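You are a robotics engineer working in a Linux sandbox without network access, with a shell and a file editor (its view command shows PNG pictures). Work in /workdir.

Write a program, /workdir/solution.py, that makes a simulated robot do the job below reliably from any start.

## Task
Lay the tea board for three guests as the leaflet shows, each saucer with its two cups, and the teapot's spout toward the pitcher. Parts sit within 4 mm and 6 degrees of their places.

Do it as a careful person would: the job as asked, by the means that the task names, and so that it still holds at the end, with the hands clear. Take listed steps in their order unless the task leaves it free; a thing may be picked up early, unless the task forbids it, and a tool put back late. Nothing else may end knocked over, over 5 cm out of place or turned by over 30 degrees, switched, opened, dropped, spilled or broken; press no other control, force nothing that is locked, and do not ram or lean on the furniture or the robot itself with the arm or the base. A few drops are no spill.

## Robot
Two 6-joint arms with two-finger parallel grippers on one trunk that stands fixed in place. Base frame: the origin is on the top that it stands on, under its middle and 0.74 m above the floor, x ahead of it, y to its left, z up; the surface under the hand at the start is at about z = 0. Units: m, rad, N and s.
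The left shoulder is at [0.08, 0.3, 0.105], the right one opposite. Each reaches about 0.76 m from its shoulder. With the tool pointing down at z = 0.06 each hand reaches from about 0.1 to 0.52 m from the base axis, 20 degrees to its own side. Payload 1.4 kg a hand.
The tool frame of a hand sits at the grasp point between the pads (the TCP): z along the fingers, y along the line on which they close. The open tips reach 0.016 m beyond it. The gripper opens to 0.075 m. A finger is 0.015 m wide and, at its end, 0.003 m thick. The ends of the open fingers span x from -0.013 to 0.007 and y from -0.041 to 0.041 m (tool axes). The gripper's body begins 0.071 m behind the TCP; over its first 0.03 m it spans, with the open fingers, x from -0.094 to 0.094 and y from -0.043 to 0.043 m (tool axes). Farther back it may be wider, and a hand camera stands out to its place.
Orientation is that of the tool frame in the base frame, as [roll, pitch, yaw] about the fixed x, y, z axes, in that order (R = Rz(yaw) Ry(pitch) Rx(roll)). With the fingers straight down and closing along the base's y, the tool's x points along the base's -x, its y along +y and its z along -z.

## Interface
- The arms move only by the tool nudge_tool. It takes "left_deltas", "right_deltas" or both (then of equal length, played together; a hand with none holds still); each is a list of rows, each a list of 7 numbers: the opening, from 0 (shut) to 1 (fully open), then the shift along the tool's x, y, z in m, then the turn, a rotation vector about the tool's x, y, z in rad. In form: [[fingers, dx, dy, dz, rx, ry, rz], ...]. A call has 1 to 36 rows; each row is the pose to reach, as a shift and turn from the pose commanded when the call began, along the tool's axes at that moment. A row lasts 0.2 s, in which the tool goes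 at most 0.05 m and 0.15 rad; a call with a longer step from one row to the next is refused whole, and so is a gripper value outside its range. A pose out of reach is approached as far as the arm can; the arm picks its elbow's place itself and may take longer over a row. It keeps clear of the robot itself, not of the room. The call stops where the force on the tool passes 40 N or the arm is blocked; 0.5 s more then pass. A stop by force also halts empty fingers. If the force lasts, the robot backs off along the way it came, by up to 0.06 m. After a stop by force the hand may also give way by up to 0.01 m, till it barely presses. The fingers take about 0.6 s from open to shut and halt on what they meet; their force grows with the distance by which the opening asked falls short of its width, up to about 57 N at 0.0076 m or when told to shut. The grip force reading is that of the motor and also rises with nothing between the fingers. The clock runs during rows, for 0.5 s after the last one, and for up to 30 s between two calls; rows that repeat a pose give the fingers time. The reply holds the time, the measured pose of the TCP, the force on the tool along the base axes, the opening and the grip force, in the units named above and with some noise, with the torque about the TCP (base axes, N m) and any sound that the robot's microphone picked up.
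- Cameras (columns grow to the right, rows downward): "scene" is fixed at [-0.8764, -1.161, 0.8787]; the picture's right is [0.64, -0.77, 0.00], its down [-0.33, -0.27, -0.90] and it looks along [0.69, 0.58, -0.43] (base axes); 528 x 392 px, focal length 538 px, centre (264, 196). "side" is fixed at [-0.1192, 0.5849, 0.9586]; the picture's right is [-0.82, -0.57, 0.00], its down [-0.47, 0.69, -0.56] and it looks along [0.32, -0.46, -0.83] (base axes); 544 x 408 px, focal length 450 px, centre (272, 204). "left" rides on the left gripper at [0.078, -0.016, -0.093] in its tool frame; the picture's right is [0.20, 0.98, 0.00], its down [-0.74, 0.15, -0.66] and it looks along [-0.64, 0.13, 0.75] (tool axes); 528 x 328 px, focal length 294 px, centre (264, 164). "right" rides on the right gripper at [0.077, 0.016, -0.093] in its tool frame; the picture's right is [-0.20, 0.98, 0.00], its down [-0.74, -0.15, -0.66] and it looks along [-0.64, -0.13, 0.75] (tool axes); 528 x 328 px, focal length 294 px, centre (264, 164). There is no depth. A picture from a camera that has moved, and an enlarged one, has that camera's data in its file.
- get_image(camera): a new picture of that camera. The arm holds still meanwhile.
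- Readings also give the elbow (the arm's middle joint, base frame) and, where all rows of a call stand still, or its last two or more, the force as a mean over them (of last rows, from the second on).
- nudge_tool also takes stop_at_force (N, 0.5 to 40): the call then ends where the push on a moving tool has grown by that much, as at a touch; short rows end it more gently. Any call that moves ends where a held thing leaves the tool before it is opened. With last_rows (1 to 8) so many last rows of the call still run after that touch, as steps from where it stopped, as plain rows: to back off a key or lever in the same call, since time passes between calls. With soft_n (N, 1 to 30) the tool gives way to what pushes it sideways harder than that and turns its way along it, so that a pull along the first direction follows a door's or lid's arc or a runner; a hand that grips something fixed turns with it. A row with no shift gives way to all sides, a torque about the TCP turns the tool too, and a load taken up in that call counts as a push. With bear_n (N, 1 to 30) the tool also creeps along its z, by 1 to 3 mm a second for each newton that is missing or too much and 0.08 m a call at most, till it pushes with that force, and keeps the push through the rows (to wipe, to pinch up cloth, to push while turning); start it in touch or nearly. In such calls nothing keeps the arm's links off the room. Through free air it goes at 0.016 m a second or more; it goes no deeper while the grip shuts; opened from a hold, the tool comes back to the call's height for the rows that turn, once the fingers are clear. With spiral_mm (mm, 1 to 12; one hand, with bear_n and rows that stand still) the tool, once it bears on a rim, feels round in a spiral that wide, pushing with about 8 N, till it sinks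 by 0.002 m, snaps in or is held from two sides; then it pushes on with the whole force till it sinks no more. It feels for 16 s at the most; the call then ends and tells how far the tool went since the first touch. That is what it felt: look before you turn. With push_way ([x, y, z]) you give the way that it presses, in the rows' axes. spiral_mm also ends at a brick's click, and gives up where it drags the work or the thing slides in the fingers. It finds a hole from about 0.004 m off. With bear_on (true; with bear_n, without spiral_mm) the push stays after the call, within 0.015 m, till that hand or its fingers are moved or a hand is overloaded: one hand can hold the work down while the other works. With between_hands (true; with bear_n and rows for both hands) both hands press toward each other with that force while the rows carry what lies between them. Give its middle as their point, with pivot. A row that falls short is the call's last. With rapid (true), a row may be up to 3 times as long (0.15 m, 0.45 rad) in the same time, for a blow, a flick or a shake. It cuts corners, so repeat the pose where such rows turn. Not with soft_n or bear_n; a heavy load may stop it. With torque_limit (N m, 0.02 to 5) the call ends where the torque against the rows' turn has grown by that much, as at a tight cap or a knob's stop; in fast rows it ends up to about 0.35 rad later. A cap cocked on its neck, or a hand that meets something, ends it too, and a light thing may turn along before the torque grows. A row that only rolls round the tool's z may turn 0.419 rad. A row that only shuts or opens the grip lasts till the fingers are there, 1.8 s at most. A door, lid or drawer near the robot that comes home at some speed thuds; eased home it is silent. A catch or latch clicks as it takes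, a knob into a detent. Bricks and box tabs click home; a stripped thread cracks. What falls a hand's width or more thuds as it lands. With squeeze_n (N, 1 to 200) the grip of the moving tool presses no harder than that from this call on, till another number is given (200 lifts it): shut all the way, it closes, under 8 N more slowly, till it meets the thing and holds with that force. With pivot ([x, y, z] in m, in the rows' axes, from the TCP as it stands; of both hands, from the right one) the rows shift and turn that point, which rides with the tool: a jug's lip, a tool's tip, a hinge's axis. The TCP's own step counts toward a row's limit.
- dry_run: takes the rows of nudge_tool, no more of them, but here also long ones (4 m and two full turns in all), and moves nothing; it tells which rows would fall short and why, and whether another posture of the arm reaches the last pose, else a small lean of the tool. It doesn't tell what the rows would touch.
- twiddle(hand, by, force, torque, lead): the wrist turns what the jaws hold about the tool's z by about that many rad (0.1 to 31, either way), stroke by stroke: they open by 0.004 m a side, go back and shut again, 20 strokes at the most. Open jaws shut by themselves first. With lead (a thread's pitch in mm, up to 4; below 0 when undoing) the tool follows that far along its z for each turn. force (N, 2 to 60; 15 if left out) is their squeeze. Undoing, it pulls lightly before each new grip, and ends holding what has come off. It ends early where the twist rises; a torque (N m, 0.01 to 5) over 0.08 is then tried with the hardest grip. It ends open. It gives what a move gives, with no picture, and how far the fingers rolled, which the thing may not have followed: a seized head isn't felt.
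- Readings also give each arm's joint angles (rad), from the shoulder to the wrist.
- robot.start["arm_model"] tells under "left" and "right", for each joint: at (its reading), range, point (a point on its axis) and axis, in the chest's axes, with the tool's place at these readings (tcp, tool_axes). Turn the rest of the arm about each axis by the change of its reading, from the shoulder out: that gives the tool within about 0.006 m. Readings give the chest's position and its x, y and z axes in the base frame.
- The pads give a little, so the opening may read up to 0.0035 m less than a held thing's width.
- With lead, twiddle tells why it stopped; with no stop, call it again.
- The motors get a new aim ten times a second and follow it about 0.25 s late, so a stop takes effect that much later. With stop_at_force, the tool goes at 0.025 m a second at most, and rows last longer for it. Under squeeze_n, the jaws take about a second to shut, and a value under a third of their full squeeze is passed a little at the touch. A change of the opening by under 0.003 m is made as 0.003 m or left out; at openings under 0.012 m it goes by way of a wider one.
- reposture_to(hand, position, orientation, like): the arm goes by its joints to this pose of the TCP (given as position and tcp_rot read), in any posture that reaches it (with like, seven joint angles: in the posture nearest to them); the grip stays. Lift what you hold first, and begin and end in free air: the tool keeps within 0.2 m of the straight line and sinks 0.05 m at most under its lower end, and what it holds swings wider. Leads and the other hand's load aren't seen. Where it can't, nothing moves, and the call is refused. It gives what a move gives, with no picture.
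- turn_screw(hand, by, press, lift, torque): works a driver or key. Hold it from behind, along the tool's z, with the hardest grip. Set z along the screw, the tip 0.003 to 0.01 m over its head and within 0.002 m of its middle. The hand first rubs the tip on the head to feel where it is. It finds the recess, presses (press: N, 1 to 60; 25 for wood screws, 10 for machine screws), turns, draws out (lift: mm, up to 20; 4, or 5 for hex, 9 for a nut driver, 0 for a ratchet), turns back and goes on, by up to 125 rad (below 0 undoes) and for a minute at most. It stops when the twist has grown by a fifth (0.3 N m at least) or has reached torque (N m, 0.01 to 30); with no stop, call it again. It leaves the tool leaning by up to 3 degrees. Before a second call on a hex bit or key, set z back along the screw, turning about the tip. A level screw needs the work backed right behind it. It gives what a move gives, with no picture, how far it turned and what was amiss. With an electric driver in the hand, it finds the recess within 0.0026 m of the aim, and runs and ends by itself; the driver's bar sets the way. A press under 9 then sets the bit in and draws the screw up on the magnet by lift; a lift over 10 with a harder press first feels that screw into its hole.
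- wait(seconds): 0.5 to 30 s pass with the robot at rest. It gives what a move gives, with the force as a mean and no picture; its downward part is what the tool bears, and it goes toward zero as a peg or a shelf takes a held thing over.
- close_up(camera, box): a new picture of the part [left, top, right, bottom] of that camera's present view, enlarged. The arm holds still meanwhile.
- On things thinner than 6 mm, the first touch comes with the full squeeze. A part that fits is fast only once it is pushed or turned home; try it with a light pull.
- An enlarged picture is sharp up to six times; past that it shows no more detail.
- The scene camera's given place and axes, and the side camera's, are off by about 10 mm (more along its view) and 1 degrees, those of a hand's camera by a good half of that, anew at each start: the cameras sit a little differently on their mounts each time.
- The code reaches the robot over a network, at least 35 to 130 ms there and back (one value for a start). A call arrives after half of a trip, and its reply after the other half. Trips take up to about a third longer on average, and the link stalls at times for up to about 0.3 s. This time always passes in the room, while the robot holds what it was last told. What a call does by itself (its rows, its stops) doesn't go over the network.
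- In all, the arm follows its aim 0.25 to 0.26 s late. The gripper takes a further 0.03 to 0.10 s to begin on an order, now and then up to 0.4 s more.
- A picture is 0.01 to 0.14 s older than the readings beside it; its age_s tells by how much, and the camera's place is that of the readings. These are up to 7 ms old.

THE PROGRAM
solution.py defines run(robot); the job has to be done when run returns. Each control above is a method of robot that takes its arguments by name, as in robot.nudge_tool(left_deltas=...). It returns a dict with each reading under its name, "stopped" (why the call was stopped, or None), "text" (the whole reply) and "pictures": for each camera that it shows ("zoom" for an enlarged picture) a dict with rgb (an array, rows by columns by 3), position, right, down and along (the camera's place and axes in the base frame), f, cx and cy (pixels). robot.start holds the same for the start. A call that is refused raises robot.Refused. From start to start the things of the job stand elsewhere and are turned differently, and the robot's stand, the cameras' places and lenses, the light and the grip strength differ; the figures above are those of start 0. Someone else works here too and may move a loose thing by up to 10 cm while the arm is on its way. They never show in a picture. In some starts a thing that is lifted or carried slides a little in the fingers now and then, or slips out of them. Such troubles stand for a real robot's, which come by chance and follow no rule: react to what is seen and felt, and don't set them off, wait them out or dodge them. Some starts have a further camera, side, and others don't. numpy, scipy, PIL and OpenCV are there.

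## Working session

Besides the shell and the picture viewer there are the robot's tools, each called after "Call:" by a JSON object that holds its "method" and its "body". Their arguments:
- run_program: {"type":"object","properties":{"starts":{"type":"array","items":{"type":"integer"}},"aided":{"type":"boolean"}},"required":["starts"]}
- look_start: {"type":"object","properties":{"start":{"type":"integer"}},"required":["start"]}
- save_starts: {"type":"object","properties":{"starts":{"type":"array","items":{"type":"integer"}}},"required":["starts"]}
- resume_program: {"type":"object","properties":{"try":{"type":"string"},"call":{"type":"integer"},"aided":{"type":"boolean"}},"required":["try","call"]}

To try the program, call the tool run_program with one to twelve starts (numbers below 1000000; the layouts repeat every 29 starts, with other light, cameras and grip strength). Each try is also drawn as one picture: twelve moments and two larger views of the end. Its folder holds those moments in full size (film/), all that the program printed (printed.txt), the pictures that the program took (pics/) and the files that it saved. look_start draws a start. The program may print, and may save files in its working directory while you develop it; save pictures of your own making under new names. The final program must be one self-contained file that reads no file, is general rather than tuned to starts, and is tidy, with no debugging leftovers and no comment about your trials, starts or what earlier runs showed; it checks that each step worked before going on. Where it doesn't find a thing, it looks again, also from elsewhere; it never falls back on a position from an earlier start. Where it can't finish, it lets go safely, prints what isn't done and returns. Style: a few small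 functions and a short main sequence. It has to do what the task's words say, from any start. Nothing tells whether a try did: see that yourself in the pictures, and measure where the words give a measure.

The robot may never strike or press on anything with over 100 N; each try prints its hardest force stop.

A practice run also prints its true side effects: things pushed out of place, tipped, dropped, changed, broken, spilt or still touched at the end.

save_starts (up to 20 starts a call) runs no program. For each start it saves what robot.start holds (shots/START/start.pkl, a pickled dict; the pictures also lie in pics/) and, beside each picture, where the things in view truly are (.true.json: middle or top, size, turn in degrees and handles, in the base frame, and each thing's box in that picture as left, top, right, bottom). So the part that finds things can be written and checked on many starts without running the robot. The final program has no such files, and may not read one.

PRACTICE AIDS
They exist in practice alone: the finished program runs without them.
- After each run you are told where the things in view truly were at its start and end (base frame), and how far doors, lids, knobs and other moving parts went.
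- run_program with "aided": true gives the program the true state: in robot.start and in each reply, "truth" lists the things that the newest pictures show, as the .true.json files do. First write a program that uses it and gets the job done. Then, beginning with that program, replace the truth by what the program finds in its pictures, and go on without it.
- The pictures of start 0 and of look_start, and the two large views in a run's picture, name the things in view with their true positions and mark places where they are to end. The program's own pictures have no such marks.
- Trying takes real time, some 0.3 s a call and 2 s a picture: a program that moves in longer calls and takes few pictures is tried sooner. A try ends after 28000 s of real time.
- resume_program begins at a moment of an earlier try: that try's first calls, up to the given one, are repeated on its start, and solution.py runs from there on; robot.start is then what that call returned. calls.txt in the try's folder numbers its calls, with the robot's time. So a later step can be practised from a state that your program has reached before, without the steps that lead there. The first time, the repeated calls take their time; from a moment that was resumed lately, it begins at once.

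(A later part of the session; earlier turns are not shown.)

```bash
cd /workdir/dev; cat lg.sh; for r in 030_start1028; do ./lg.sh $r | grep -v "^ *see" | grep -v "circle" | grep -v "\] grasp\|\] lower\|\] down" | cut -c1-200 | tail -90; done
```

```text
#!/bin/bash
# lg.sh run [from-pattern] : the log without routine lines
sed -n "/${2:-.}/,\$p" /workdir/runs/$1/log.txt | grep -v "^      see" | grep -v " find " | grep -v "circle 2.2\|\] grasp\|\] lower\|\] down" | sed 's/  */ /g' | cut -c1-${3:-150} | awk '{k=$0; sub(/^\[[^]]*\]/,"",k); if (c[k]++<2) print}'
[612 916s] fallen white aroma cup 1 0.50 196 [374.1 294.2 44.2] 110
[612 916s] fallen white aroma cup 2 0.75 233 [375.9 289. 41. ] 88
[612 916s] FOUND white aroma cup [375.9 289. 41. ] 88 fallen truth ([0.371, 0.28, 0.041], 89)
[612 916s] RIGHT white aroma cup 88 [375.9 289. 41. ] none
[612 916s] TROUBLE white aroma cup no hand can take the white aroma cup or drag it
[612 916s] SEARCH white aroma cup
[618 931s] fallen white aroma cup 0 0.73 248 [375.7 288.6 41.5] 89
[618 931s] fallen white aroma cup 0 0.71 242 [376.6 288.8 40.9] 82
[618 931s] fallen white aroma cup 1 0.74 263 [375.6 289.2 41.2] 90
[618 931s] fallen white aroma cup 1 0.58 235 [375.3 292.1 41.3] 99
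[618 931s] fallen white aroma cup 2 0.73 242 [375.2 288.6 41.6] 89
[618 931s] fallen white aroma cup 2 0.60 228 [374.8 290.1 41.5] 99
[618 931s] FOUND white aroma cup [375.6 289.2 41.2] 90 fallen truth ([0.371, 0.28, 0.041], 89)
[618 931s] RIGHT white aroma cup 90 [375.6 289.2 41.2] none
[618 931s] TROUBLE white aroma cup no hand can take the white aroma cup or drag it
[624 947s] fallen white aroma cup 0 0.75 247 [375.7 289.4 41.2] 89
[624 947s] fallen white aroma cup 1 0.76 254 [375.4 289.6 41.3] 90
[624 947s] fallen white aroma cup 1 0.61 216 [375.3 292. 41.3] 99
[624 947s] fallen white aroma cup 1 0.51 205 [373. 294.4 44.4] 112
[624 947s] fallen white aroma cup 2 0.75 247 [374.7 289. 42. ] 89
[624 947s] fallen white aroma cup 2 0.61 229 [374.2 290.6 42. ] 100
[624 947s] FOUND white aroma cup [375.4 289.6 41.3] 90 fallen truth ([0.371, 0.28, 0.041], 89)
[624 947s] RIGHT white aroma cup 90 [375.4 289.6 41.3] none
[630 962s] fallen white aroma cup 0 0.73 244 [375.3 289. 42. ] 89
[630 962s] fallen white aroma cup 0 0.74 257 [375.7 288.6 41.4] 85
[630 962s] fallen white aroma cup 1 0.74 242 [374.9 289.2 42.2] 90
[630 962s] fallen white aroma cup 1 0.63 235 [374.8 291.6 41.9] 99
[630 962s] fallen white aroma cup 1 0.50 215 [373.4 293.2 44.2] 111
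[630 962s] fallen white aroma cup 2 0.74 246 [374.4 288.7 42.6] 89
[630 962s] fallen white aroma cup 2 0.60 227 [375.1 290.8 41.9] 99
[630 962s] FOUND white aroma cup [375.7 288.6 41.4] 85 fallen truth ([0.371, 0.28, 0.041], 89)
[630 962s] RIGHT white aroma cup 85 [375.7 288.6 41.4] none
[636 978s] fallen white aroma cup 0 0.73 245 [375.8 289.3 41.3] 89
[636 978s] fallen white aroma cup 1 0.75 244 [375.3 289.7 41.6] 89
[636 978s] fallen white aroma cup 1 0.61 227 [375.4 291.6 41.5] 99
[636 978s] fallen white aroma cup 1 0.45 198 [375.5 290.3 42.3] 118
[636 978s] fallen white aroma cup 2 0.74 243 [374.9 289.2 42. ] 89
[636 978s] fallen white aroma cup 2 0.51 131 [383.7 306.2 30.4] 79
[636 978s] FOUND white aroma cup [375.3 289.7 41.6] 89 fallen truth ([0.371, 0.28, 0.041], 89)
[636 978s] RIGHT white aroma cup 89 [375.3 289.7 41.6] none
[642 993s] fallen white aroma cup 0 0.76 237 [375.5 289.7 41.7] 89
[642 993s] fallen white aroma cup 1 0.73 237 [375.2 290. 41.6] 90
[642 993s] fallen white aroma cup 1 0.59 221 [375.1 292. 41.9] 98
[642 993s] fallen white aroma cup 2 0.72 232 [374.7 289.4 42.2] 90
[642 993s] fallen white aroma cup 2 0.46 136 [374.2 302.1 28. ] 54
[642 993s] FOUND white aroma cup [375.5 289.7 41.7] 89 fallen truth ([0.371, 0.28, 0.041], 89)
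[642 993s] RIGHT white aroma cup 89 [375.5 289.7 41.7] none
[648 1009s] fallen white aroma cup 0 0.75 235 [375.2 289.2 41.5] 89
[648 1009s] fallen white aroma cup 0 0.73 237 [374.3 289.6 41.5] 90
[648 1009s] fallen white aroma cup 1 0.74 241 [375. 289.5 41.7] 89
[648 1009s] fallen white aroma cup 1 0.60 220 [374.8 291.4 41.9] 99
[648 1009s] fallen white aroma cup 2 0.73 243 [374.5 288.8 42.2] 89
[648 1009s] fallen white aroma cup 2 0.61 226 [374.1 290.6 42. ] 98
[648 1009s] FOUND white aroma cup [375.2 289.2 41.5] 89 fallen truth ([0.371, 0.28, 0.041], 89)
[648 1009s] RIGHT white aroma cup 89 [375.2 289.2 41.5] none
[654 1024s] fallen white aroma cup 0 0.74 245 [375.4 289.3 41.2] 90
[654 1024s] fallen white aroma cup 1 0.73 254 [375.1 289.8 41.5] 89
[654 1024s] fallen white aroma cup 1 0.60 233 [371.5 296.4 46.2] 99
[654 1024s] fallen white aroma cup 2 0.73 246 [374.6 288.9 42.1] 89
[654 1024s] fallen white aroma cup 2 0.73 251 [374.4 288.9 42.1] 89
[654 1024s] FOUND white aroma cup [375.1 289.8 41.5] 89 fallen truth ([0.371, 0.28, 0.041], 89)
[654 1024s] RIGHT white aroma cup 89 [375.1 289.8 41.5] none
[660 1039s] fallen white aroma cup 0 0.74 242 [375.5 289.4 41.4] 89
[660 1039s] fallen white aroma cup 1 0.64 234 [374.8 291.7 41.8] 100
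[660 1039s] fallen white aroma cup 1 0.75 241 [375.2 289.6 41.4] 89
[660 1039s] fallen white aroma cup 2 0.75 246 [374.7 289.1 41.9] 89
[660 1039s] fallen white aroma cup 2 0.46 147 [371.2 300.5 29.2] 58
[660 1039s] FOUND white aroma cup [374.7 289.1 41.9] 89 fallen truth ([0.371, 0.28, 0.041], 89)
[660 1039s] RIGHT white aroma cup 89 [374.7 289.1 41.9] none
[666 1054s] fallen white aroma cup 0 0.75 234 [374.9 289.2 41.6] 89
[666 1054s] fallen white aroma cup 1 0.75 242 [374.7 289.4 41.6] 90
[666 1054s] fallen white aroma cup 1 0.64 220 [374.4 291.5 41.9] 100
[666 1054s] fallen white aroma cup 2 0.75 238 [374.1 288.9 42.3] 89
[666 1054s] FOUND white aroma cup [374.7 289.4 41.6] 90 fallen truth ([0.371, 0.28, 0.041], 89)
[666 1054s] RIGHT white aroma cup 90 [374.7 289.4 41.6] 8.4 left w31 15 > 15 up 90 [337.7 -81.6]
[668 1063s] TROUBLE white aroma cup the white aroma cup has to be taken in another way
[668 1063s] RIGHT white aroma cup 89 [375.3 289.9 41.2] none
[674 1078s] fallen white aroma cup 0 0.71 191 [375.4 288.2 40.5] 93
[674 1078s] fallen white aroma cup 0 0.47 75 [369.7 290.4 28.1] 97
[674 1078s] fallen white aroma cup 1 0.53 186 [374.9 291.9 40.2] 97
[674 1078s] fallen white aroma cup 1 0.73 203 [375.3 289.1 40.5] 92
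[674 1078s] fallen white aroma cup 1 0.49 184 [378.4 289.4 39.3] 99
[674 1078s] fallen white aroma cup 2 0.71 197 [375. 288.7 40.6] 87
[674 1078s] fallen white aroma cup 2 0.59 168 [373.2 289.8 42.4] 106
[674 1078s] FOUND white aroma cup [375.3 289.1 40.5] 92 fallen truth ([0.371, 0.28, 0.041], 89)
[674 1078s] RIGHT white aroma cup 92 [375.3 289.1 40.5] 8.5 left w31 22 > 22 up 92 [255.3 -43. ]
[690 1108s] ASIDE white aroma cup 
[690 1108s] RIGHT white aroma cup 89 [264.9 -65.5 17.4] 1.3 right w31 29 > 60 up 0 [ 518. -147.2]
[707 1145s] ASIDE white aroma cup 
[708 1151s] END real 1924 cpu 274 rss 263
```

```bash
cd /workdir/dev; for r in 030_start1028 030_start1030 030_start1031 030_start1032 030_start1029; do echo == $r; ./lg.sh $r | grep "INJECT\|TROUBLE\|STOP\|END\|INSPECT\|LOST\|blocked\|DRAG\|CRASH\|route" | cut -c1-220; done
```

```text
== 030_start1028
[50 102s] INJECT slide pan [ 2.7 0. -1.7 0. 9.7 0. ]
[140 198s] INJECT slide infuser [-0.1 0. -3.1 0. -7.1 0. ]
[166 228s] TROUBLE lid the lid has to be taken in another way
[206 281s] INJECT drop pitcher over [440.3 50. 97.5]
[207 282s] TROUBLE pitcher injected drop
[217 321s] TROUBLE pitcher the pitcher has to be taken in another way
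[288 454s] INJECT drop strainer [175.6 -79.7 67.9]
[289 455s] TROUBLE strainer injected drop
[372 589s] INJECT slide scoop [ 3.5 0. -4.5 0. -1.9 0. ]
[431 675s] STOP stopped in row 2 (left hand): the force on the tool passed its limit at 42 N (the readings are from after the stop); the commanded pos
[432 677s] TROUBLE brush the fingers can't get at the brush
[438 684s] INJECT slide brush [ 0.2 0. -3.8 0. 6.3 0. ]
[548 831s] blocked [-0.4 -0.8 2.4 -1.1 -0.5 -0.3] F [ 0.6 1.2 -3.2] gap 49.7
[603 895s] INJECT slide white aroma cup [ 2.4 0. -1.2 0. -6.6 0. ]
[605 902s] INJECT drop white aroma cup over [367.4 253. 148.1]
[606 903s] TROUBLE white aroma cup injected drop
[612 916s] TROUBLE white aroma cup no hand can take the white aroma cup or drag it
[618 931s] TROUBLE white aroma cup no hand can take the white aroma cup or drag it
[668 1063s] TROUBLE white aroma cup the white aroma cup has to be taken in another way
[708 1151s] END real 1924 cpu 274 rss 263
== 030_start1030
[141 200s] INJECT drop infuser over [363.1 80.5 143.3]
[142 202s] TROUBLE infuser injected drop
[197 298s] TROUBLE lid the lid has to be taken in another way
[348 497s] INJECT slide scoop [3.5 0. 0.1 0. 5.8 0. ]
[364 529s] INJECT drop scoop [149.4 98.7 108.8]
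[365 531s] TROUBLE scoop injected drop
[374 550s] INJECT slide scoop [ -0.3 0. -1.8 0. -10. 0. ]
[466 688s] INJECT slide green saucer [ 3.5 0. -1.9 0. 2.2 0. ]
[496 723s] TROUBLE white saucer the white saucer is not where it was
[585 862s] INJECT slide green aroma cup [1.2 0. 0.1 0. 8.4 0. ]
[616 895s] INJECT slide white aroma cup [-0.3 0. -2.8 0. 5.6 0. ]
[618 902s] INJECT drop white aroma cup [181.9 407.7 63.9]
[619 903s] TROUBLE white aroma cup injected drop
[706 1030s] INJECT slide green tasting cup [-1.7 0. -3.2 0. -9.2 0. ]
[709 1041s] INJECT drop green tasting cup [160.6 149.3 60.9]
[710 1042s] TROUBLE green tasting cup injected drop
[739 1100s] INJECT slide green tasting cup [-1.4 0. -3.8 0. -9.3 0. ]
[766 1135s] INJECT slide white tasting cup [ 3.5 0. -3.6 0. -5.4 0. ]
[794 1172s] INJECT slide blue tasting cup [-3.8 0. -4.7 0. 5.8 0. ]
[819 1210s] INSPECT pan:+ grate:+ teapot:+ infuser:. lid:. pitcher:+ strainer:+ block:. scoop:. brush:. gs:. ws:+ bs:+ gac:. wac:. bac:+ gtc:. wtc:. b
[820 1217s] END real 2037 cpu 265 rss 267
== 030_start1031
[52 104s] STOP stopped in row 6 (right hand): the held thing left the tool; the commanded pose is now the measured one | ["right joints allow a turn a
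[52 104s] TROUBLE pan it slipped out of the fingers
[64 125s] INJECT slide pan [ 1.7 0. -4.6 0. -4.1 0. ]
[116 179s] blocked [ 0.6 -2.9 3.7 -2.8 -0.4 -0.6] F [-3.2 -1.7 -0.6] gap 57.2
[131 194s] blocked [ 5.5 1.8 8.3 1.2 -1.9 0.2] F [-4. -2.9 -2. ] gap 57.2
[154 220s] INJECT slide teapot [-2.2 0. -3.9 0. -4.3 0. ]
[211 279s] INJECT slide lid [-1. 0. 1.3 0. -6. 0. ]
[240 310s] INJECT slide pitcher [-0.9 0. 1.8 0. -0.9 0. ]
[242 317s] INJECT drop pitcher [ 380.4 -275.4 72.4]
[243 318s] TROUBLE pitcher injected drop
[281 363s] INJECT slide strainer [ 3.3 0. 0.9 0. -5.6 0. ]
[283 368s] INJECT drop strainer [ 419. -381.6 64.9]
[284 369s] TROUBLE strainer injected drop
[294 386s] STOP stopped in row 2 (right hand): the held thing left the tool; the commanded pose is now the measured one | ["right joints allow a turn 
[294 386s] TROUBLE strainer it slipped out of the fingers
[295 387s] STOP stopped in row 2 (right hand): the held thing left the tool; the commanded pose is now the measured one | ["right joints allow a turn 
[334 439s] STOP stopped in row 19 (right hand): the held thing left the tool; the commanded pose is now the measured one | ["right joints allow a turn
[334 439s] TROUBLE block it slipped out of the fingers
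[353 478s] TROUBLE block the fingers missed the block
[363 495s] TROUBLE block the fingers missed the block
[415 607s] TROUBLE block the block is not where it was
[461 710s] blocked [ 2.4 0.5 12.9 0.8 -1. -0.5] F [-0.2 1.4 -0.3] gap 28.8
[493 755s] INJECT drop scoop [270.7 309. 104.8]
[494 757s] TROUBLE scoop injected drop
[507 780s] TROUBLE scoop the scoop has slid too far in the fingers
[615 931s] INJECT slide white saucer [-1.8 0. 1.5 0. -4.9 0. ]
[632 960s] INJECT drop white saucer [406.1 381.8 78.2]
[633 961s] TROUBLE white saucer injected drop
[701 1047s] INJECT slide green aroma cup [-1.1 0. 1.8 0. 9.4 0. ]
[731 1084s] INJECT drop white aroma cup [146.4 84.6 61.7]
[732 1085s] TROUBLE white aroma cup injected drop
[807 1229s] INJECT slide blue aroma cup [-1.3 0. -2.2 0. 5.4 0. ]
[867 1302s] INJECT slide white tasting cup [ 2.3 0. 1.8 0. -6.6 0. ]
[896 1341s] INJECT slide blue tasting cup [-0.7 0. -4.7 0. 3.7 0. ]
[924 1388s] INSPECT pan:+ grate:+ teapot:+ infuser:+ lid:+ pitcher:+ strainer:+ block:. scoop:. brush:. gs:. ws:+ bs:+ gac:. wac:. bac:+ gtc:. wtc:+ b
[925 1394s] END real 2194 cpu 281 rss 262
== 030_start1032
[137 193s] INJECT slide infuser [-2. 0. 0.2 0. 4.6 0. ]
[139 200s] INJECT drop infuser [ 189.7 -208.1 73.6]
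[140 201s] TROUBLE infuser injected drop
[149 227s] TROUBLE infuser the infuser has to be taken in another way
[150 231s] STOP None | ["right hand out of reach, approached as far as the arm can: row 9 (row 9: the arm would meet the robot's body; short by 0.003 
[151 231s] TROUBLE infuser the infuser has to be taken in another way
[277 388s] INJECT slide strainer [-0.9 0. -2.2 0. 4.7 0. ]
[305 422s] INJECT drop block over [ 371.7 -203.8 191.9]
[306 423s] TROUBLE block injected drop
[312 435s] TROUBLE block no hand can take the block or drag it
[319 467s] TROUBLE block no hand can take the block or drag it
[344 592s] TROUBLE block the block has to be taken in another way
[382 772s] END real 1363 cpu 303 rss 263
== 030_start1029
[51 101s] INJECT slide pan [-1.1 0. -1.6 0. 0.7 0. ]
[83 135s] INJECT slide grate [ 2.6 0. -4. 0. 5.3 0. ]
[102 154s] blocked [ 4.7 2.9 8.4 1.6 -0.3 0.3] F [-2.3 -1. -1.2] gap 57.4
[153 208s] INJECT slide infuser [ 0.9 0. -4.9 0. -6.8 0. ]
[215 285s] INJECT drop pitcher over [ 450.5 -300.5 92.3]
[216 286s] TROUBLE pitcher injected drop
[297 507s] route tight 4 4
[298 532s] STOP None | ["right hand out of reach, approached as far as the arm can: row 28 (row 28: the arm would meet the robot's body; short by 0.02
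[299 533s] STOP None | ["right hand out of reach, approached as far as the arm can: row 1 (row 1: the arm would meet the robot's body; short by 0.035 
[300 533s] route tight 4 3
[301 547s] STOP None | ["right hand out of reach, approached as far as the arm can: row 1 (row 1: the arm would meet the robot's body; short by 0.005 
[302 547s] route tight 4 3
[303 553s] STOP None | ["right hand out of reach, approached as far as the arm can: row 1 (row 1: the arm would meet the robot's body; short by 0.014 
[304 553s] route tight 4 2
[327 641s] route tight 4 4
[331 692s] STOP None | ["right hand out of reach, approached as far as the arm can: row 10 (row 10: the arm would meet the robot's body; short by 0.00
[332 692s] route tight 4 2
[336 743s] STOP None | ["left hand out of reach, approached as far as the arm can: row 10 (row 10: the arm would meet the robot's body; short by 0.043
[338 754s] STOP None | ["left hand out of reach, approached as far as the arm can: row 1 (row 1: the arm would meet the robot's body; short by 0.018 m
[340 771s] STOP None | ["left hand out of reach, approached as far as the arm can: row 1 (row 1: the arm would meet the robot's body; short by 0.007 m
[342 778s] STOP None | ["left hand out of reach, approached as far as the arm can: row 1 (row 1: the arm would meet the robot's body; short by 0.018 m
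[397 1044s] STOP None | ["left hand out of reach, approached as far as the arm can: row 11 (row 11: the arm would meet the robot's body; short by 0.00
[606 1703s] END real 2347 cpu 575 rss 262
```

```bash
cd /workdir/dev; for r in 030_start0 030_start6 030_start8 030_start10 030_start12; do echo == $r; ./lg.sh $r . 250 | grep "INJECT\|TROUBLE\|STOP\|END\|INSPECT\|LOST\|blocked\|DRAG\|CRASH\|route\|SEARCH\|FOUND\|CAMERAS\|PUT" | cut -c1-250; done; ls ../runs/030_start1028 ../runs/030_start1028/film
```

```text
== 030_start0
[44 59s] CAMERAS ('scene', array([ -2.7, -1. , -13.7, 0.6, -1.1, -0.1])) ('side', array([-2.3, -0.4, -9.7, -0.1, 0.4, -0.2]))
[102 161s] blocked [ 0.3 -0.3 2.8 0.5 0.2 -0.2] F [ 3.4 1.9 -0.3] gap 57.3
[273 341s] STOP None | ["right hand out of reach, approached as far as the arm can: row 12 (row 12: the arm would meet the robot's body; short by 0.009 m and 0.035 rad)"]
[275 342s] STOP None | ["right hand out of reach, approached as far as the arm can: row 1 (row 1: the arm would meet the robot's body; short by 0.006 m and 0.017 rad)"]
[305 386s] TROUBLE scoop the scoop has to be taken in another way
[661 858s] INSPECT pan:None grate:None teapot:None infuser:None lid:None pitcher:None strainer:None block:None scoop:None brush:None gs:None ws:None bs:None gac:None wac:None bac:None gtc:None wtc:None btc:None
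[663 871s] END real 1654 cpu 205 rss 264
== 030_start6
[44 58s] CAMERAS ('scene', array([-8.3, 3.1, 1.9, -0.2, -0.4, -0.4])) ('side', array([-3.8, 1. , -3.6, -0.1, 0.4, -0. ]))
[81 133s] STOP stopped in row 1 (right hand): the held thing left the tool; the commanded pose is now the measured one | ["right joints allow a turn about the tool's z of: [0.873, -3.491]"]
[81 133s] TROUBLE grate it slipped out of the fingers
[83 136s] SEARCH grate
[85 142s] FOUND grate [ 373.1 -417.8 8.8] 0 table truth ([0.373, -0.419, 0.009], 0)
[183 249s] TROUBLE lid the lid has to be taken in another way
[231 316s] TROUBLE pitcher the pitcher has slid too far in the fingers
[476 660s] STOP None | ['right hand out of reach, approached as far as the arm can: row 1 (row 1: joint 4 at its end (1 is at the shoulder); short by 0.019 m and 0.07 rad)']
[477 660s] TROUBLE blue saucer the blue saucer has to be taken in another way
[479 663s] TROUBLE blue saucer the blue saucer has to be taken in another way
[509 715s] blocked [0.6 2.4 3.9 3. 0.5 0.4] F [-3.3 1.1 -1.1] gap 49.6
[526 732s] blocked [0.5 0.9 1.8 1.6 0.7 0.2] F [ 0.1 -0.2 -2.3] gap 49.6
[541 746s] blocked [0.2 1.5 2.7 1. 0.8 1. ] F [-1.2 -0.4 -2.2] gap 49.6
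[693 941s] STOP None | ["right hand out of reach, approached as far as the arm can: row 2 (row 2: the arm would meet the robot's body; short by 0.012 m and 0.0 rad)"]
[694 942s] STOP None | ["right hand out of reach, approached as far as the arm can: row 1 (row 1: the arm would meet the robot's body; short by 0.008 m and 0.0 rad)"]
[695 942s] STOP None | ["right hand out of reach, approached as far as the arm can: row 1 (row 1: the arm would meet the robot's body; short by 0.009 m and 0.0 rad)"]
[696 944s] TROUBLE white tasting cup the fingers can't get at the white tasting cup
[701 954s] STOP None | ["right hand out of reach, approached as far as the arm can: row 3 (row 3: the arm would meet the robot's body; short by 0.004 m and 0.0 rad)"]
[702 955s] STOP None | ["right hand out of reach, approached as far as the arm can: row 2 (row 2: the arm would meet the robot's body; short by 0.004 m and 0.0 rad)"]
[703 956s] STOP None | ["right hand out of reach, approached as far as the arm can: row 2 (row 2: the arm would meet the robot's body; short by 0.004 m and 0.0 rad)"]
[704 958s] TROUBLE white tasting cup the fingers can't get at the white tasting cup
[709 966s] STOP None | ["right hand out of reach, approached as far as the arm can: row 2 (row 2: the arm would meet the robot's body; short by 0.014 m and 0.0 rad)"]
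[710 967s] STOP None | ["right hand out of reach, approached as far as the arm can: row 1 (row 1: the arm would meet the robot's body; short by 0.01 m and 0.017 rad)"]
[711 968s] STOP None | ["right hand out of reach, approached as far as the arm can: row 1 (row 1: the arm would meet the robot's body; short by 0.01 m and 0.017 rad)"]
[782 1072s] INSPECT pan:++ grate:++ teapot:++ infuser:+. lid:+. pitcher:++ strainer:++ block:.+ scoop:.. brush:.. gs:.+ ws:++ bs:++ gac:.. wac:.+ bac:++ gtc:.+ wtc:++ btc:++
[783 1077s] END real 2022 cpu 268 rss 260
== 030_start8
[44 61s] CAMERAS ('scene', array([ -3.1, 5.4, -21.9, -0.4, -0.4, -0.2])) ('side', array([-0.7, -3.2, -5.8, -0.8, -0.6, -0.1]))
[653 910s] INSPECT pan:+ grate:+ teapot:+ infuser:+ lid:+ pitcher:+ strainer:+ block:. scoop:. brush:. gs:. ws:+ bs:+ gac:. wac:. bac:+ gtc:. wtc:+ btc:+
[654 915s] END real 1718 cpu 211 rss 265
== 030_start10
[44 59s] CAMERAS ('scene', array([ 3.2, -2.5, -13.3, 0.4, 0.8, -0.2])) ('side', array([-4.5, -1.6, -3.3, -0.4, -0.1, 0.3]))
[108 163s] TROUBLE teapot the teapot has to be taken in another way
[287 358s] TROUBLE scoop the board is not where it was
[287 358s] SEARCH board
[289 362s] FOUND board [378.3 298.6 12.6] 0 table truth None
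[657 857s] INSPECT pan:+ grate:+ teapot:+ infuser:+ lid:+ pitcher:+ strainer:+ block:. scoop:. brush:. gs:. ws:+ bs:+ gac:. wac:. bac:+ gtc:. wtc:+ btc:+
[658 863s] END real 1632 cpu 205 rss 263
== 030_start12
[44 61s] CAMERAS ('scene', array([ -5.4, -8.5, -22.3, 0.1, -0.4, -0.8])) ('side', array([ 1.2, -9. , -8.7, 0.4, 0.6, 0.4]))
[112 173s] TROUBLE teapot the fingers can't get at the teapot
[645 860s] INSPECT pan:+.++ grate:++++ teapot:++++ infuser:+... lid:.+.. pitcher:++++ strainer:++++ block:+... scoop:+... brush:+... gs:++.+ ws:++++ bs:++++ gac:+... wac:++.+ bac:++++ gtc:++.+ wtc:++++ btc:.+++
[646 864s] END real 1633 cpu 199 rss 262
../runs/030_start1028:
calls.txt
events.pkl
film
film.png
log.txt
looks.pkl
pics
printed.txt
rec.pkl
searches.pkl
solution.py

../runs/030_start1028/film:
00_0s.png
01_42s.png
02_97s.png
03_135s.png
04_193s.png
05_274s.png
06_361s.png
07_501s.png
08_696s.png
09_902s.png
10_1006s.png
11_1151s.png
```

```bash
cd /workdir/dev; sed -n '/^\[4[0-9] /,/^\[135 /p' ../runs/030_start1031/log.txt | grep -v "^ *see" | sed 's/  */ /g' | cut -c1-170 | head -60; echo ......; sed -n '/^\[29[0-9] /,/^\[470 /p' ../runs/030_start1031/log.txt | grep -v "^ *see" | grep -v "circle 2.2\| find " | sed 's/  */ /g' | cut -c1-170 | head -90
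```

```text
[44 59s] CAMERAS ('scene', array([ 2.6, -2. , -6.6, -0.1, -0.4, 0.2])) ('side', array([-7.3, -3. , 6.6, -0.2, 0.1, 0. ]))
[44 59s] PLAN pan 1.9 right tilt 20 20 at [115.2 -27. -0. ] 
[49 99s] grasp [-0.1 1.1 1.4 -0.1 0.1 -0. ]
[52 104s] STOP stopped in row 6 (right hand): the held thing left the tool; the commanded pose is now the measured one | ["right joints allow a turn about the tool's z of
[52 104s] TROUBLE pan it slipped out of the fingers
[54 107s] SEARCH pan
[56 112s] FOUND pan [118.9 -26.2 14.7] 0 table truth ([0.125, -0.028, 0.015], 0)
[56 112s] PLAN pan 2.4 right tilt 40 40 at [118.9 -26.2 0. ] 
[63 123s] grasp [ 0.8 -0.5 -1. 0. 0. -0.2]
[64 125s] INJECT slide pan [ 1.7 0. -4.6 0. -4.1 0. ]
[75 136s] lower [-0.1 -0.2 20. 0.2 0.3 -0. ] F [ 3.4 2.5 -0.1] gap 57.2
[77 139s] circle 2.2 [-0.3 0.4 1.3] [-0.1 0.8 1.5 0.6 -0.4 0.1] F [2. 0.6 0.1]
[82 141s] down [ 0.8 0.2 -0.6 0.4 -0.3 0.2] F [0.3 0.4 4.7] gap 57.2
[87 144s] PLACED pan [ 0.2 0.9 -0.3 -0.3 0.2 0.1]
[87 144s] PLAN grate 1.1 right tilt 15 15 at [ 310.2 -492.2 0.1] 
[92 153s] grasp [ 0.7 0. 0.1 0.1 -0. -0.2]
[106 167s] lower [-0.1 -0.6 10. -0.3 -0.1 0.1] F [-3.6 -3.4 -2.5] gap 57.2
[108 171s] circle 2.2 [ 0.3 -1.7 2.6] [-0.8 -0.3 2.2 0.1 -0. -0.2] F [2.5 2.4 6.9]
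[111 176s] circle 2.2 [-0.6 0.5 5. ] [-0.1 0.6 4.6 0.6 -0.1 -0.1] F [2.7 2. 9. ]
[112 178s] circle 3.5 [-0.1 0.6 4.6] [ 0.1 0.4 4.2 0.6 -0.1 -0.1] F [ 2.4 1.2 12.2]
[116 179s] blocked [ 0.6 -2.9 3.7 -2.8 -0.4 -0.6] F [-3.2 -1.7 -0.6] gap 57.2
[123 184s] lower [-0.1 0.2 9.3 0.1 0.1 -0. ] F [3.7 3. 0.5] gap 57.2
[125 188s] circle 2.2 [0.8 1.8 4.8] [ 1.3 1.8 4.2 0.5 -0.7 0.3] F [2.6 2.2 7.6]
[126 190s] circle 3.5 [1.3 1.8 4.2] [ 3.8 2.5 4.1 1. -1.3 0.2] F [3.7 1.8 6.5]
[127 193s] circle 5.0 [3.8 2.5 4.1] [ 3.4 2.5 4. 1.4 -1.5 0. ] F [3.7 2.7 8.7]
[131 194s] blocked [ 5.5 1.8 8.3 1.2 -1.9 0.2] F [-4. -2.9 -2. ] gap 57.2
[137 198s] lower [ 1.4 2. 10. -0. -0.2 0.2] F [-4. -2.4 -2.1] gap 57.2
[139 202s] circle 2.2 [-0.7 -0.3 0.4] [-0.7 0.1 0.3 0. 0.9 -0.4] F [3.7 2.3 3.4]
[143 203s] down [ 0.4 1.3 1.1 0. 0.9 -0.2] F [-2.5 -2.7 4.8] gap 57.2
[148 206s] PLACED grate [-0.5 -0.7 0.5 0.2 -0.1 -0.3]
[148 206s] PLAN teapot 1.3 right tilt -25 -25 at [ 338.9 -265.5 -0. ] 
[153 218s] grasp [ 0.1 -1. -0.4 0.2 0. -0.3]
[154 220s] INJECT slide teapot [-2.2 0. -3.9 0. -4.3 0. ]
[165 231s] lower [ 0.2 -0.5 7. -0.2 0.2 -0.3] F [ 3.2 1.3 -0.4] gap 51.1
[167 234s] circle 2.2 [-1. 0.4 1. ] [ 0.5 1.3 1.2 0.4 -0.1 0.1] F [3.8 1.2 0.7]
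[171 235s] down [ 1. 1.2 0.5 0.6 -0.5 0.1] F [4. 1.1 3.9] gap 51.1
[176 239s] PLACED teapot [-0.8 1.2 0. -0.1 -0.3 0.4]
[176 239s] PLAN infuser 0.9 right tilt 30 30 at [ 574.9 -385. -0. ] 
[181 247s] grasp [0.6 1. 0.7 0.3 0.2 0.2]
[192 260s] lower [-0.3 -0.3 39.7 -0.2 0.1 -0.2] F [ 0.4 0. -0.2] gap 50.4
[194 264s] circle 2.2 [ 0.2 -0.5 -0.8] [ 0.5 0.7 0.9 0.3 0.1 -0. ] F [-4.5 -2.9 -3. ]
[200 267s] down [ 0.7 -0.2 -0.1 -0. 0.2 -0.1] F [2.9 3.3 3.1] gap 50.4
[205 270s] PLACED infuser [ 0.2 0.6 0.1 -0. -0. -0.1]
[205 270s] PLAN lid 1.0 right tilt 30 30 at [ 290.6 -387.6 -0.1] 
[210 277s] grasp [ 1.5 0.1 0.5 -0.2 -0.2 0.1]
[211 279s] INJECT slide lid [-1. 0. 1.3 0. -6. 0. ]
[223 292s] lower [-0.1 0.8 10.7 0.1 0. 0.1] F [-0.9 -0.2 -0.6] gap 14.0
[225 296s] circle 2.2 [0.3 0.5 2.5] [ 1.1 0.7 -1.2 0.1 -0.2 -0.2] F [4.6 3.1 2.6]
[229 297s] down [ 0. -0.7 0.7 -2.5 1.8 -0.1] F [2.4 2.4 3.7] gap 14.0
[234 300s] PLACED lid [ 0.5 0.1 -0. -0. -0. -0.1]
[234 300s] PLAN pitcher 0.9 right tilt 20 20 at [ 575.1 -293.4 0. ] 
[239 307s] grasp [ 0.1 0.5 0.2 -0.3 0.4 -0.4]
[240 310s] INJECT slide pitcher [-0.9 0. 1.8 0. -0.9 0. ]
[242 317s] INJECT drop pitcher [ 380.4 -275.4 72.4]
[243 318s] TROUBLE pitcher injected drop
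[243 318s] SEARCH pitcher
[245 320s] find pitcher 0.76 False False [ 396.1 -294. -0.3]
[245 320s] FOUND pitcher [ 395.4 -291.7 32.9] 0 table truth ([0.405, -0.295, 0.033], 0)
[245 320s] PLAN pitcher 0.8 right tilt 10 10 at [ 395.8 -294.5 0. ] 
[250 327s] grasp [ 0.7 0.7 0.1 0.2 0.1 -0.2]
......
[292 382s] grasp [ 0.7 -1.6 0.6 -0. -0.3 -0.5]
[294 386s] STOP stopped in row 2 (right hand): the held thing left the tool; the commanded pose is now the measured one | ["right joints allow a turn about the tool's z o
[294 386s] TROUBLE strainer it slipped out of the fingers
[295 387s] STOP stopped in row 2 (right hand): the held thing left the tool; the commanded pose is now the measured one | ["right joints allow a turn about the tool's z o
[296 388s] SEARCH strainer
[298 393s] FOUND strainer [ 418.9 -408.1 9.5] 0 table truth ([0.428, -0.41, 0.01], 0)
[298 393s] PLAN strainer 0.8 right tilt 15 15 at [ 418.9 -408.1 0. ] 
[303 400s] grasp [ 0.7 0.6 0.4 -0.2 -0.1 -0.1]
[315 413s] lower [ 0.3 0.2 9.1 -0.2 0.2 -0.2] F [3. 2. 1.4] gap 56.2
[321 417s] down [ 0.4 -1.2 0.1 0.2 -0.4 -0.5] F [4.2 2.5 3.9] gap 56.2
[326 421s] PLACED strainer [-0.7 -0.7 -0. -0.1 0. -0.6]
[326 421s] PLAN block 4.4 right tilt -20 -20 at [ 150.4 -361. -0. ] ('spot', array([163. , -38.3]))
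[331 429s] grasp [ 0.4 -0.2 0.5 0. 0.3 0. ]
[334 439s] STOP stopped in row 19 (right hand): the held thing left the tool; the commanded pose is now the measured one | ["right joints allow a turn about the tool's z 
[334 439s] TROUBLE block it slipped out of the fingers
[336 442s] SEARCH block
[344 464s] FOUND block [ 209.9 -143.7 24.9] 0 table truth ([0.22, -0.149, 0.015], 90)
[344 464s] PLAN block 1.7 left tilt 30 30 at [ 209.9 -143.7 -0.1] 
[350 473s] grasp [-0.1 0.4 -0.4 0. -0.1 -0.1]
[353 478s] TROUBLE block the fingers missed the block
[353 478s] PLAN block 2.2 left tilt 5 5 at [ 210.1 -143.6 -0.1] 
[360 490s] grasp [-0.6 0.4 -0.4 -0.2 0.1 0.3]
[363 495s] TROUBLE block the fingers missed the block
[363 495s] PLAN block 2.2 right tilt 50 50 at [ 210. -143.3 -0.1] 
[370 514s] grasp [-0.8 0.7 0.2 0.1 0.5 -0.2]
[373 518s] TROUBLE block the fingers missed the block
[373 518s] PLAN block 2.5 left tilt 35 35 at [ 209.5 -143.3 -0.2] 
[380 536s] grasp [-0.6 -0.3 0.4 0.1 0.1 0.2]
[383 541s] TROUBLE block the fingers missed the block
[383 541s] PLAN block 2.7 right tilt 10 10 at [ 209.4 -143.3 -0.2] ('spot', array([ 476.1, -218.3]))
[390 559s] grasp [ 1.3 1.2 0.7 0.3 0.1 -0.4]
[393 564s] TROUBLE block the fingers missed the block
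[393 564s] PLAN block 2.7 left tilt 5 5 at [ 209.6 -143.3 -0.2] 
[400 581s] grasp [-1.2 -0.7 -0.4 -0.3 0. 0.2]
[403 586s] TROUBLE block the fingers missed the block
[403 586s] PLAN block 3.0 left tilt 5 5 at [ 210. -143.3 -0.1] 
[410 598s] grasp [-0.7 -0.5 0.1 -0.1 -0.1 0.1]
[413 603s] TROUBLE block the fingers missed the block
[413 603s] PLAN block 3.0 left tilt -25 -25 at [ 209.9 -143.2 -0.1] ('spot', array([357.6, 278.6]))
[415 607s] TROUBLE block the block is not where it was
[415 607s] SEARCH block
[423 633s] fallen block 0 0.87 333 [ 211.4 -147. 13.7] 90
[423 633s] fallen block 0 0.82 344 [ 211.5 -147. 13.6] 90
[423 633s] fallen block 0 0.48 279 [ 213.2 -139.1 20.6] 84
[423 633s] fallen block 1 0.83 343 [ 210.6 -145.4 13.7] 90
[423 633s] fallen block 1 0.88 329 [ 210.6 -145.9 13.6] 90
[423 633s] fallen block 2 0.87 328 [ 211.1 -146.9 14.1] 90
[423 633s] FOUND block [ 211.4 -147. 13.7] 90 fallen truth ([0.22, -0.149, 0.015], 90)
[423 633s] RIGHT block 90 [ 211.4 -147. 13.7] 4.0 right w66 40 > 50 up 0 [ 478.2 -264. ]
[428 655s] grasp [ 1.1 0.4 -0.6 -0.2 -0.2 -0. ]
[437 670s] ASIDE block 
[437 670s] PLAN block 2.2 right tilt 50 50 at [ 480.9 -263.9 -0. ] 
[443 680s] grasp [-0.2 0.2 0. -0.1 0.1 0.3]
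[453 699s] lower [-0.2 -0.5 15.2 -0.1 0.3 0.1] F [1.5 5.2 0. ] gap 28.8
[456 706s] circle 3.5 [2.3 1.6 4.2] [ 1.3 0.3 3.6 0.5 -0.4 -0.5] F [-1.9 -1.4 0.2]
[457 709s] circle 5.0 [1.3 0.3 3.6] [ 1.6 -1.2 3. 0.3 -0.6 -0.5] F [0.1 4.5 2.6]
[461 710s] blocked [ 2.4 0.5 12.9 0.8 -1. -0.5] F [-0.2 1.4 -0.3] gap 28.8
[469 716s] lower [-0.1 -0.1 11.8 0. 0.1 0.1] F [-0.9 -0.7 -2.3] gap 28.8
[475 721s] down [-0. -0.7 -0.6 0. 0.1 0.2] F [3.2 4.6 2. ] gap 28.8
[480 724s] PLACED block [-0.2 -0.3 -0.5 0.1 -0. 0. ]
[480 724s] PLAN scoop 1.9 left tilt -35 55 at [559.5 -9.4 5.6] 
[490 747s] grasp [-0.5 0.6 1.1 -0.1 -0.1 -0.1]
[493 755s] INJECT drop scoop [270.7 309. 104.8]
[494 757s] TROUBLE scoop injected drop
[494 757s] SEARCH scoop
[496 762s] FOUND scoop [326. 299.2 6. ] 0 table truth ([0.332, 0.299, 0.006], 90)
[496 762s] PLAN scoop 2.0 left tilt -15 75 at [262.1 273.3 6. ] 
[501 770s] grasp [ 0.2 -0.7 1. 0.1 -0.4 -0.1]
[507 780s] TROUBLE scoop the scoop has slid too far in the fingers
[514 794s] ASIDE scoop 
[514 794s] PLAN scoop 3.2 left tilt -25 65 at [359.4 202.8 6.1] 
[520 801s] grasp [-0.2 -0.6 0.2 -0.1 0.3 0. ]
[535 820s] lower [-1.1 0.2 42.5 0. 0.2 0.1] F [-0.7 -0.9 -1.6] gap 11.5
[542 825s] down [-0.1 0.5 1.7 0.5 0.2 -0.1] F [ 0.5 -0.8 0.7] gap 11.5
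[547 828s] PLACED scoop [-0. 0. -0.1 0.1 0.1 0.2]
[547 828s] PLAN brush 3.1 right tilt -20 70 at [518. -54.5 5.8] 
[555 847s] grasp [ 0.6 0. -0.8 0.2 0.1 -0.2]
[565 863s] lower [ 0.1 -0.6 43.9 -0.2 0.1 0.4] F [-0.7 1.3 1.8] gap 11.5
[573 870s] down [ 0.9 -0. -1.3 0.1 0.1 0.7] F [-0.3 0.9 0.9] gap 11.5
[578 874s] PLACED brush [ 0.5 0.1 -0.2 0. 0. 0.1]
[578 874s] PLAN green saucer 1.0 left tilt 15 15 at [419.2 379.2 0. ] 
[586 892s] grasp [ 0.4 -0.4 -1.1 0.2 -0.2 -0.1]
[598 909s] lower [ 0.2 0.4 7.4 -0.4 -0.1 -0.2] F [-1.5 0.4 -2.2] gap 49.3
[604 914s] down [-0.3 -0.7 0.9 -0.1 -0.4 -0. ] F [ 2.9 -1.9 4.1] gap 49.3
[609 919s] PLACED green saucer [ 0.6 -0.4 0.4 -0.1 -0. 0. ]
[609 919s] PLAN white saucer 1.9 left tilt 0 0 at [200.1 478.2 0.1] ('spot', array([315.5, 381.2]))
[614 929s] grasp [ 0.4 0.5 0.4 0. -0.1 -0. ]
[615 931s] INJECT slide white saucer [-1.8 0. 1.5 0. -4.9 0. ]
[623 943s] ASIDE white saucer 
[623 943s] PLAN white saucer 0.9 left tilt 10 10 at [316.2 381.6 0.1] 
```

View /workdir/runs/030_start1031/film.png

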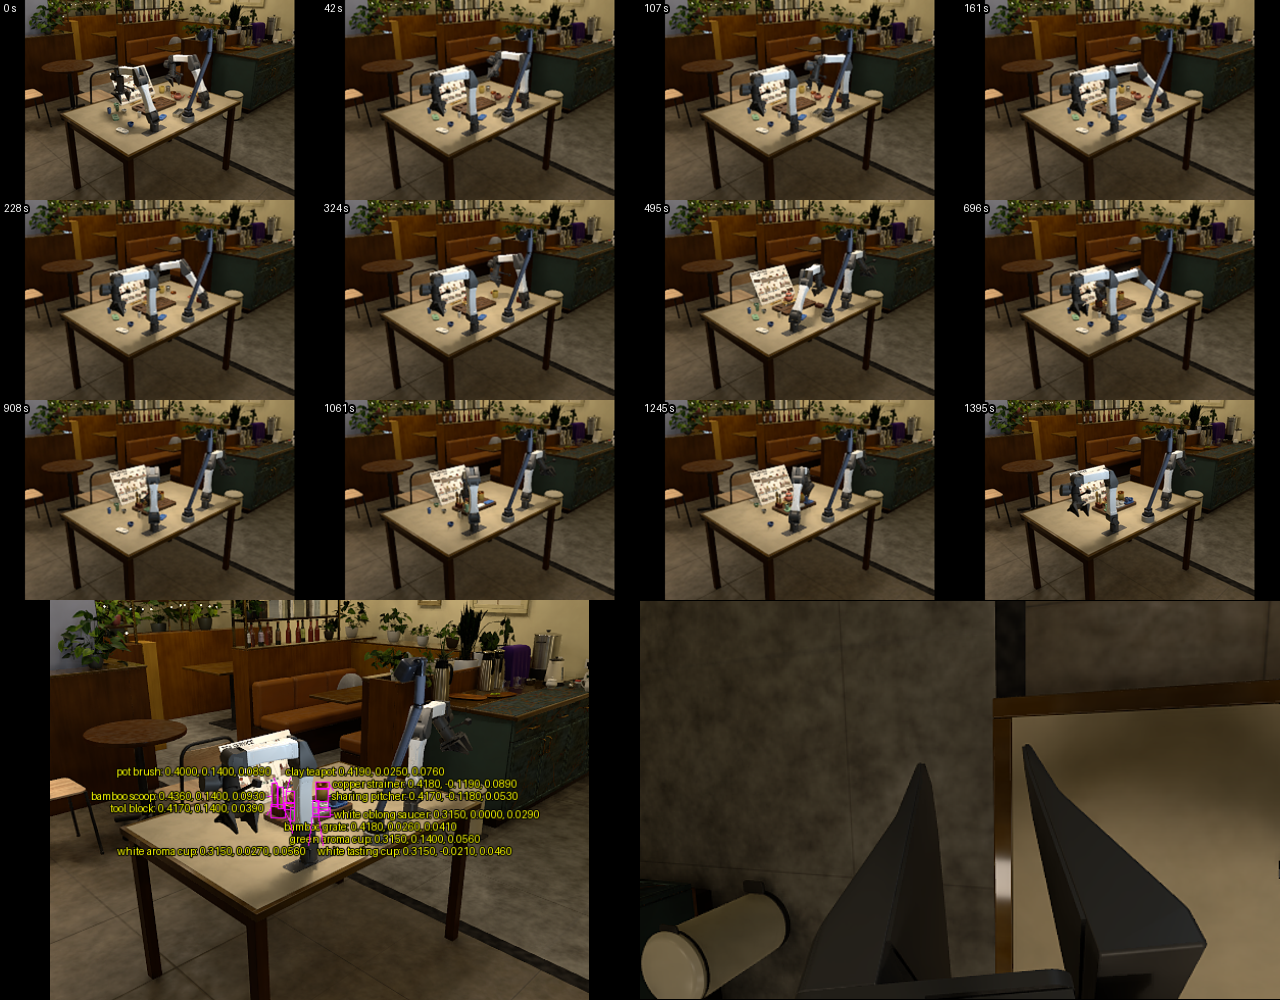

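```bash
cd /workdir/dev; sed -n '/^\[336 /,/^\[353 /p' ../runs/030_start1031/log.txt | sed 's/  */ /g' | cut -c1-220 | head -40; cat dd.py; cat ov.py | head -50
```

```text
[336 442s] SEARCH block
 see board:380=86
[338 444s] find block 0.35 False False [ 198.3 -120.9 0.7]
[338 444s] find block 0.00 False False [ -86.2 -104.5 -0. ]
 see board:584=99
[341 456s] find block 0.33 False False [ 196.4 -119.2 2.5]
 see board:231=96
[344 464s] find block 0.56 False False [ 207.7 -145.6 -0.3]
[344 464s] find block 0.55 False False [ 207.7 -145.6 -0.3]
[344 464s] FOUND block [ 209.9 -143.7 24.9] 0 table truth ([0.22, -0.149, 0.015], 90)
[344 464s] PLAN block 1.7 left tilt 30 30 at [ 209.9 -143.7 -0.1] 
 see board:775=87 pitcher:56=87 block:252=67 strainer:64=96
 see board:691=89 pitcher:63=93 block:281=61 strainer:61=90
[350 473s] grasp [-0.1 0.4 -0.4 0. -0.1 -0.1]
[353 478s] TROUBLE block the fingers missed the block
"""drop samples: sample(k) -> job, thing, hand views, fixed views, truth"""
import sys,time,core; from core import *; from replay import *; from ov import pickles,draw; from mont import mont,Image
np.set_printoptions(precision=1,suppress=True,linewidth=190); core.note=lambda *a:0
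D=[(run,d) for run in sorted(glob.glob('/workdir/runs/029_start*')) for d in pickles(run+'/drops.pkl')]
STUBS={}
def restore(stub,S):
    job=Job(stub); W=job.world
    job.cameras=[Camera(W.filter,stub,n,np.r_[0.008,0.008,0.02,[0.8*DEG]*3]) for n in sorted(stub.start['pictures'].keys()&{'scene','side'})]
    W.filter.cov=S['cov'].copy(); W.fixtures.append((LEAFLET,S['leaflet']))
    for m,s in zip(W.filter.members,S['members']): vars(m).update(s); m.parent=None if s['parent'] is None else W.filter.members[s['parent']]
    for a,(r,g,o) in zip(job.arms,S['arms']): a.reading,a.gap,a.opening,a.q=r,g,o,a.chain.q
    return job
def sample(k):
    run,d=D[k]; stub=STUBS.setdefault(run,None) or Stub(run); STUBS[run]=stub; job=restore(stub,d['state']); arms={a.side:a for a in job.arms}; V=[]; F=[]
    for c,name in d['shots']:
        stub.k=c-1
        if name in arms: V.append(arms[name].look())
        else:
            for a,(r,g) in zip(job.arms,d['arms']): a.stand_at(r); a.gap=g
            F.append(next(x for x in job.cameras if x.name==name).close_up(np.array(d['truth']['centre']),0.12,job.arms))
    return job,job.world.things[d['name']],V,F,d['truth']
def crop(v,point,size=200,reach=0.09):
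    p=moved(v.room,np.array([point]))[0]; u=v.pixels(p); w=2*reach*v.focal/p[2]; s=size/w; g=(v.rgb/max(np.percentile(v.rgb,99),60)).clip(0,1)**0.6*255
    M=np.array([[s,0,size/2-u[0]*s],[0,s,size/2-u[1]*s]]); return cv2.warpAffine(g.astype('u1'),M,(size,size),flags=cv2.INTER_CUBIC),M
if __name__=='__main__':
    ims=[]
    for k in map(int,sys.argv[1:]):
        job,t,V,F,tr=sample(k); print(k,t.name,tr['centre'],tr.get('tilt'))
        for v in (V+[V[-1]]*3)[:3]:
            im=crop(v,tr['centre'],210)[0]; cv2.putText(im,str(k),(3,16),0,.6,(255,0,255),2); ims.append(im)
    Image.fromarray(mont(ims,6)).save('a.png')
"""ov.py run call[r][:thing]... : overlays from looks.pkl, enlarged round a thing"""
import sys,pickle,types; from core import *; from mont import mont,Image; from replay import records,files
def pickles(path):
    f=open(path,'rb'); out=[]
    while True:
        try: out.append(pickle.load(f))
        except EOFError: return out
def looks(run): return {c:l for l in pickles(f'{run}/looks.pkl') for c in range(l['call'],l['last']+1)}
def scene(run,c,l,R):
    W=World(); p=dict(next(iter(R[c][2]['pictures'].values())),rgb=np.array(Image.open(files(run)[c]))[...,:3]); name=R[c][1]['camera']; W.fixtures.append((LEAFLET,l['leaflet']))
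    N=types.SimpleNamespace; arms=[N(q=0,gap=g,assume=lambda q:0,screens=lambda gap,L=L,H=H:Arm.screens(N(hand=N(pose=H),foot=N(pose=np.eye(4)),chain=N(links=L)),gap)) for s,(L,H,g) in l['links'].items() if s==name or name in('scene','side')]
    for n,T in l['poses'].items(): W.things[n].local,W.things[n].known=T,True
    return W,View(N(pose=l['cameras'][name]),p,arms)
def draw(W,v,focus=None,size=640,marks=True):
    back=v.room; c,s=np.zeros(2),size/v.size[0]; h=int(size*v.size[1]/v.size[0])
    if focus:
        t=W.things[focus]; u=v.pixels(moved(back@t.pose,t.shape.skin)); w=np.ptp(u,axis=0).max()*1.25+20; s=size/w; c=(u.min(0)+u.max(0))/2-w/2; h=size
    g=(v.rgb/max(np.percentile(v.rgb,99),60)).clip(0,1)**0.6*255
    im=cv2.warpAffine(g.astype('u1'),np.array([[s,0,-c[0]*s],[0,s,-c[1]*s]]),(size,h),flags=cv2.INTER_CUBIC)
    for t in W.known() if marks else []:
        T=back@t.pose
        if not v.contains(moved(T,t.shape.skin)).any(): continue
        for u in (v.pixels(moved(T,v.edges(t.shape,T,W.screens(v,t))[0]))-c)*s: cv2.circle(im,(int(u[0]*16),int(u[1]*16)),14,(255,255,0) if t.name==focus else (0,255,255),-1,cv2.LINE_AA,4)
    return im
if __name__=='__main__':
    run='/workdir/runs/'+sys.argv[1]; L=looks(run); R=records(run); ims=[]; size=640 if len(sys.argv)<7 else 500
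    for a in sys.argv[2:]:
        c,_,f=a.partition(':'); raw=c.endswith('r'); c=min(L,key=lambda k:abs(k-int(c.rstrip('r')))); im=draw(*scene(run,c,L[c],R),f.replace('_',' ') or None,size,marks=not raw); cv2.putText(im,str(c),(5,20),0,.7,(255,0,255),2); ims.append(im)
    h=max(i.shape[0] for i in ims); ims=[np.pad(i,((0,h-i.shape[0]),(0,0),(0,0))) for i in ims]
    Image.fromarray(mont(ims,2 if len(ims)<5 else 3)).save('a.png')
```

```bash
cd /workdir/dev; for r in ../runs/030_*; do echo == $r; grep "SEARCH\|FOUND\|\] find " $r/log.txt | awk '/SEARCH/{s=1;m="";next} / find /{if(s){for(i=1;i<=NF;i++) if($i ~ /^-?[01]\.[0-9][0-9]$/){m=m" "$i;break}};next} /FOUND/{print $0, "|", m; s=0}' | sed 's/  */ /g' | cut -c1-190 | awk '{k=$4 $5; if (c[k]++<2) print}'; done
```

```text
== ../runs/030_start0
== ../runs/030_start10
[289 362s] FOUND board [378.3 298.6 12.6] 0 table truth None | 0.62
== ../runs/030_start1028
[215 307s] FOUND pitcher [441.6 105.8 57.8] 48 fallen truth ([0.436, 0.096, 0.058], 47) | 
[292 468s] FOUND strainer [170.2 -78.6 9.5] 0 table truth ([0.161, -0.084, 0.01], 0) | 0.63
[612 916s] FOUND white aroma cup [375.9 289. 41. ] 88 fallen truth ([0.371, 0.28, 0.041], 89) | 
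[618 931s] FOUND white aroma cup [375.6 289.2 41.2] 90 fallen truth ([0.371, 0.28, 0.041], 89) | 
== ../runs/030_start1029
[605 1692s] NOT FOUND pitcher [ 416. -217.5 53.2] 0 seat truth ([8.306, -4.432, -60.738], 86) | 0.14 0.10 -0.03 -0.21 -0.40 -0.28 -0.47 -0.28 -0.49 -0.01 -0.26 -0.30 -0.34 -0.33 -0.39 -0.45 
== ../runs/030_start1030
[150 226s] FOUND infuser [316.9 111.8 47. ] 90 fallen truth ([0.323, 0.11, 0.047], 91) | -0.05
[367 536s] FOUND scoop [86.6 33.4 6. ] 0 table truth ([0.095, 0.032, 0.006], 90) | 0.82 0.26
[626 920s] FOUND white aroma cup [173.8 432.7 15.2] 88 fallen truth ([0.177, 0.431, 0.015], 89) | -0.25 -0.13 -0.47 -0.04 -0.08 -0.14
[717 1058s] FOUND green tasting cup [159.5 164. 18.2] 65 fallen truth ([0.165, 0.164, 0.019], 63) | 0.35 0.27
== ../runs/030_start1031
[56 112s] FOUND pan [118.9 -26.2 14.7] 0 table truth ([0.125, -0.028, 0.015], 0) | 
[245 320s] FOUND pitcher [ 395.4 -291.7 32.9] 0 table truth ([0.405, -0.295, 0.033], 0) | 0.76
[286 373s] FOUND strainer [ 419.2 -408.7 9.5] 0 table truth ([0.429, -0.409, 0.01], 0) | 0.70
[298 393s] FOUND strainer [ 418.9 -408.1 9.5] 0 table truth ([0.428, -0.41, 0.01], 0) | 0.69
[344 464s] FOUND block [ 209.9 -143.7 24.9] 0 table truth ([0.22, -0.149, 0.015], 90) | 0.35 0.00 0.33 0.56 0.55
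[423 633s] FOUND block [ 211.4 -147. 13.7] 90 fallen truth ([0.22, -0.149, 0.015], 90) | 0.20 0.37 0.16 0.40 0.33
[496 762s] FOUND scoop [326. 299.2 6. ] 0 table truth ([0.332, 0.299, 0.006], 90) | 0.88
[635 968s] FOUND white saucer [414.7 362. 7.1] 0 table truth ([0.42, 0.362, 0.008], 0) | 0.69
[741 1122s] FOUND white aroma cup [109.2 106.6 16.3] 88 fallen truth ([0.117, 0.105, 0.015], 89) | -0.06
== ../runs/030_start1032
[147 218s] FOUND infuser [ 170.2 -237.6 23.1] 82 fallen truth ([0.174, -0.238, 0.024], 83) | 0.28
[312 435s] FOUND block [ 374.9 -130.5 45.4] 62 fallen truth ([0.376, -0.131, 0.047], 116) | 
[319 467s] FOUND block [ 373.5 -130.8 45.7] 64 fallen truth ([0.376, -0.131, 0.047], 116) | 0.31
== ../runs/030_start12
== ../runs/030_start6
[85 142s] FOUND grate [ 373.1 -417.8 8.8] 0 table truth ([0.373, -0.419, 0.009], 0) | 0.80
== ../runs/030_start8
```

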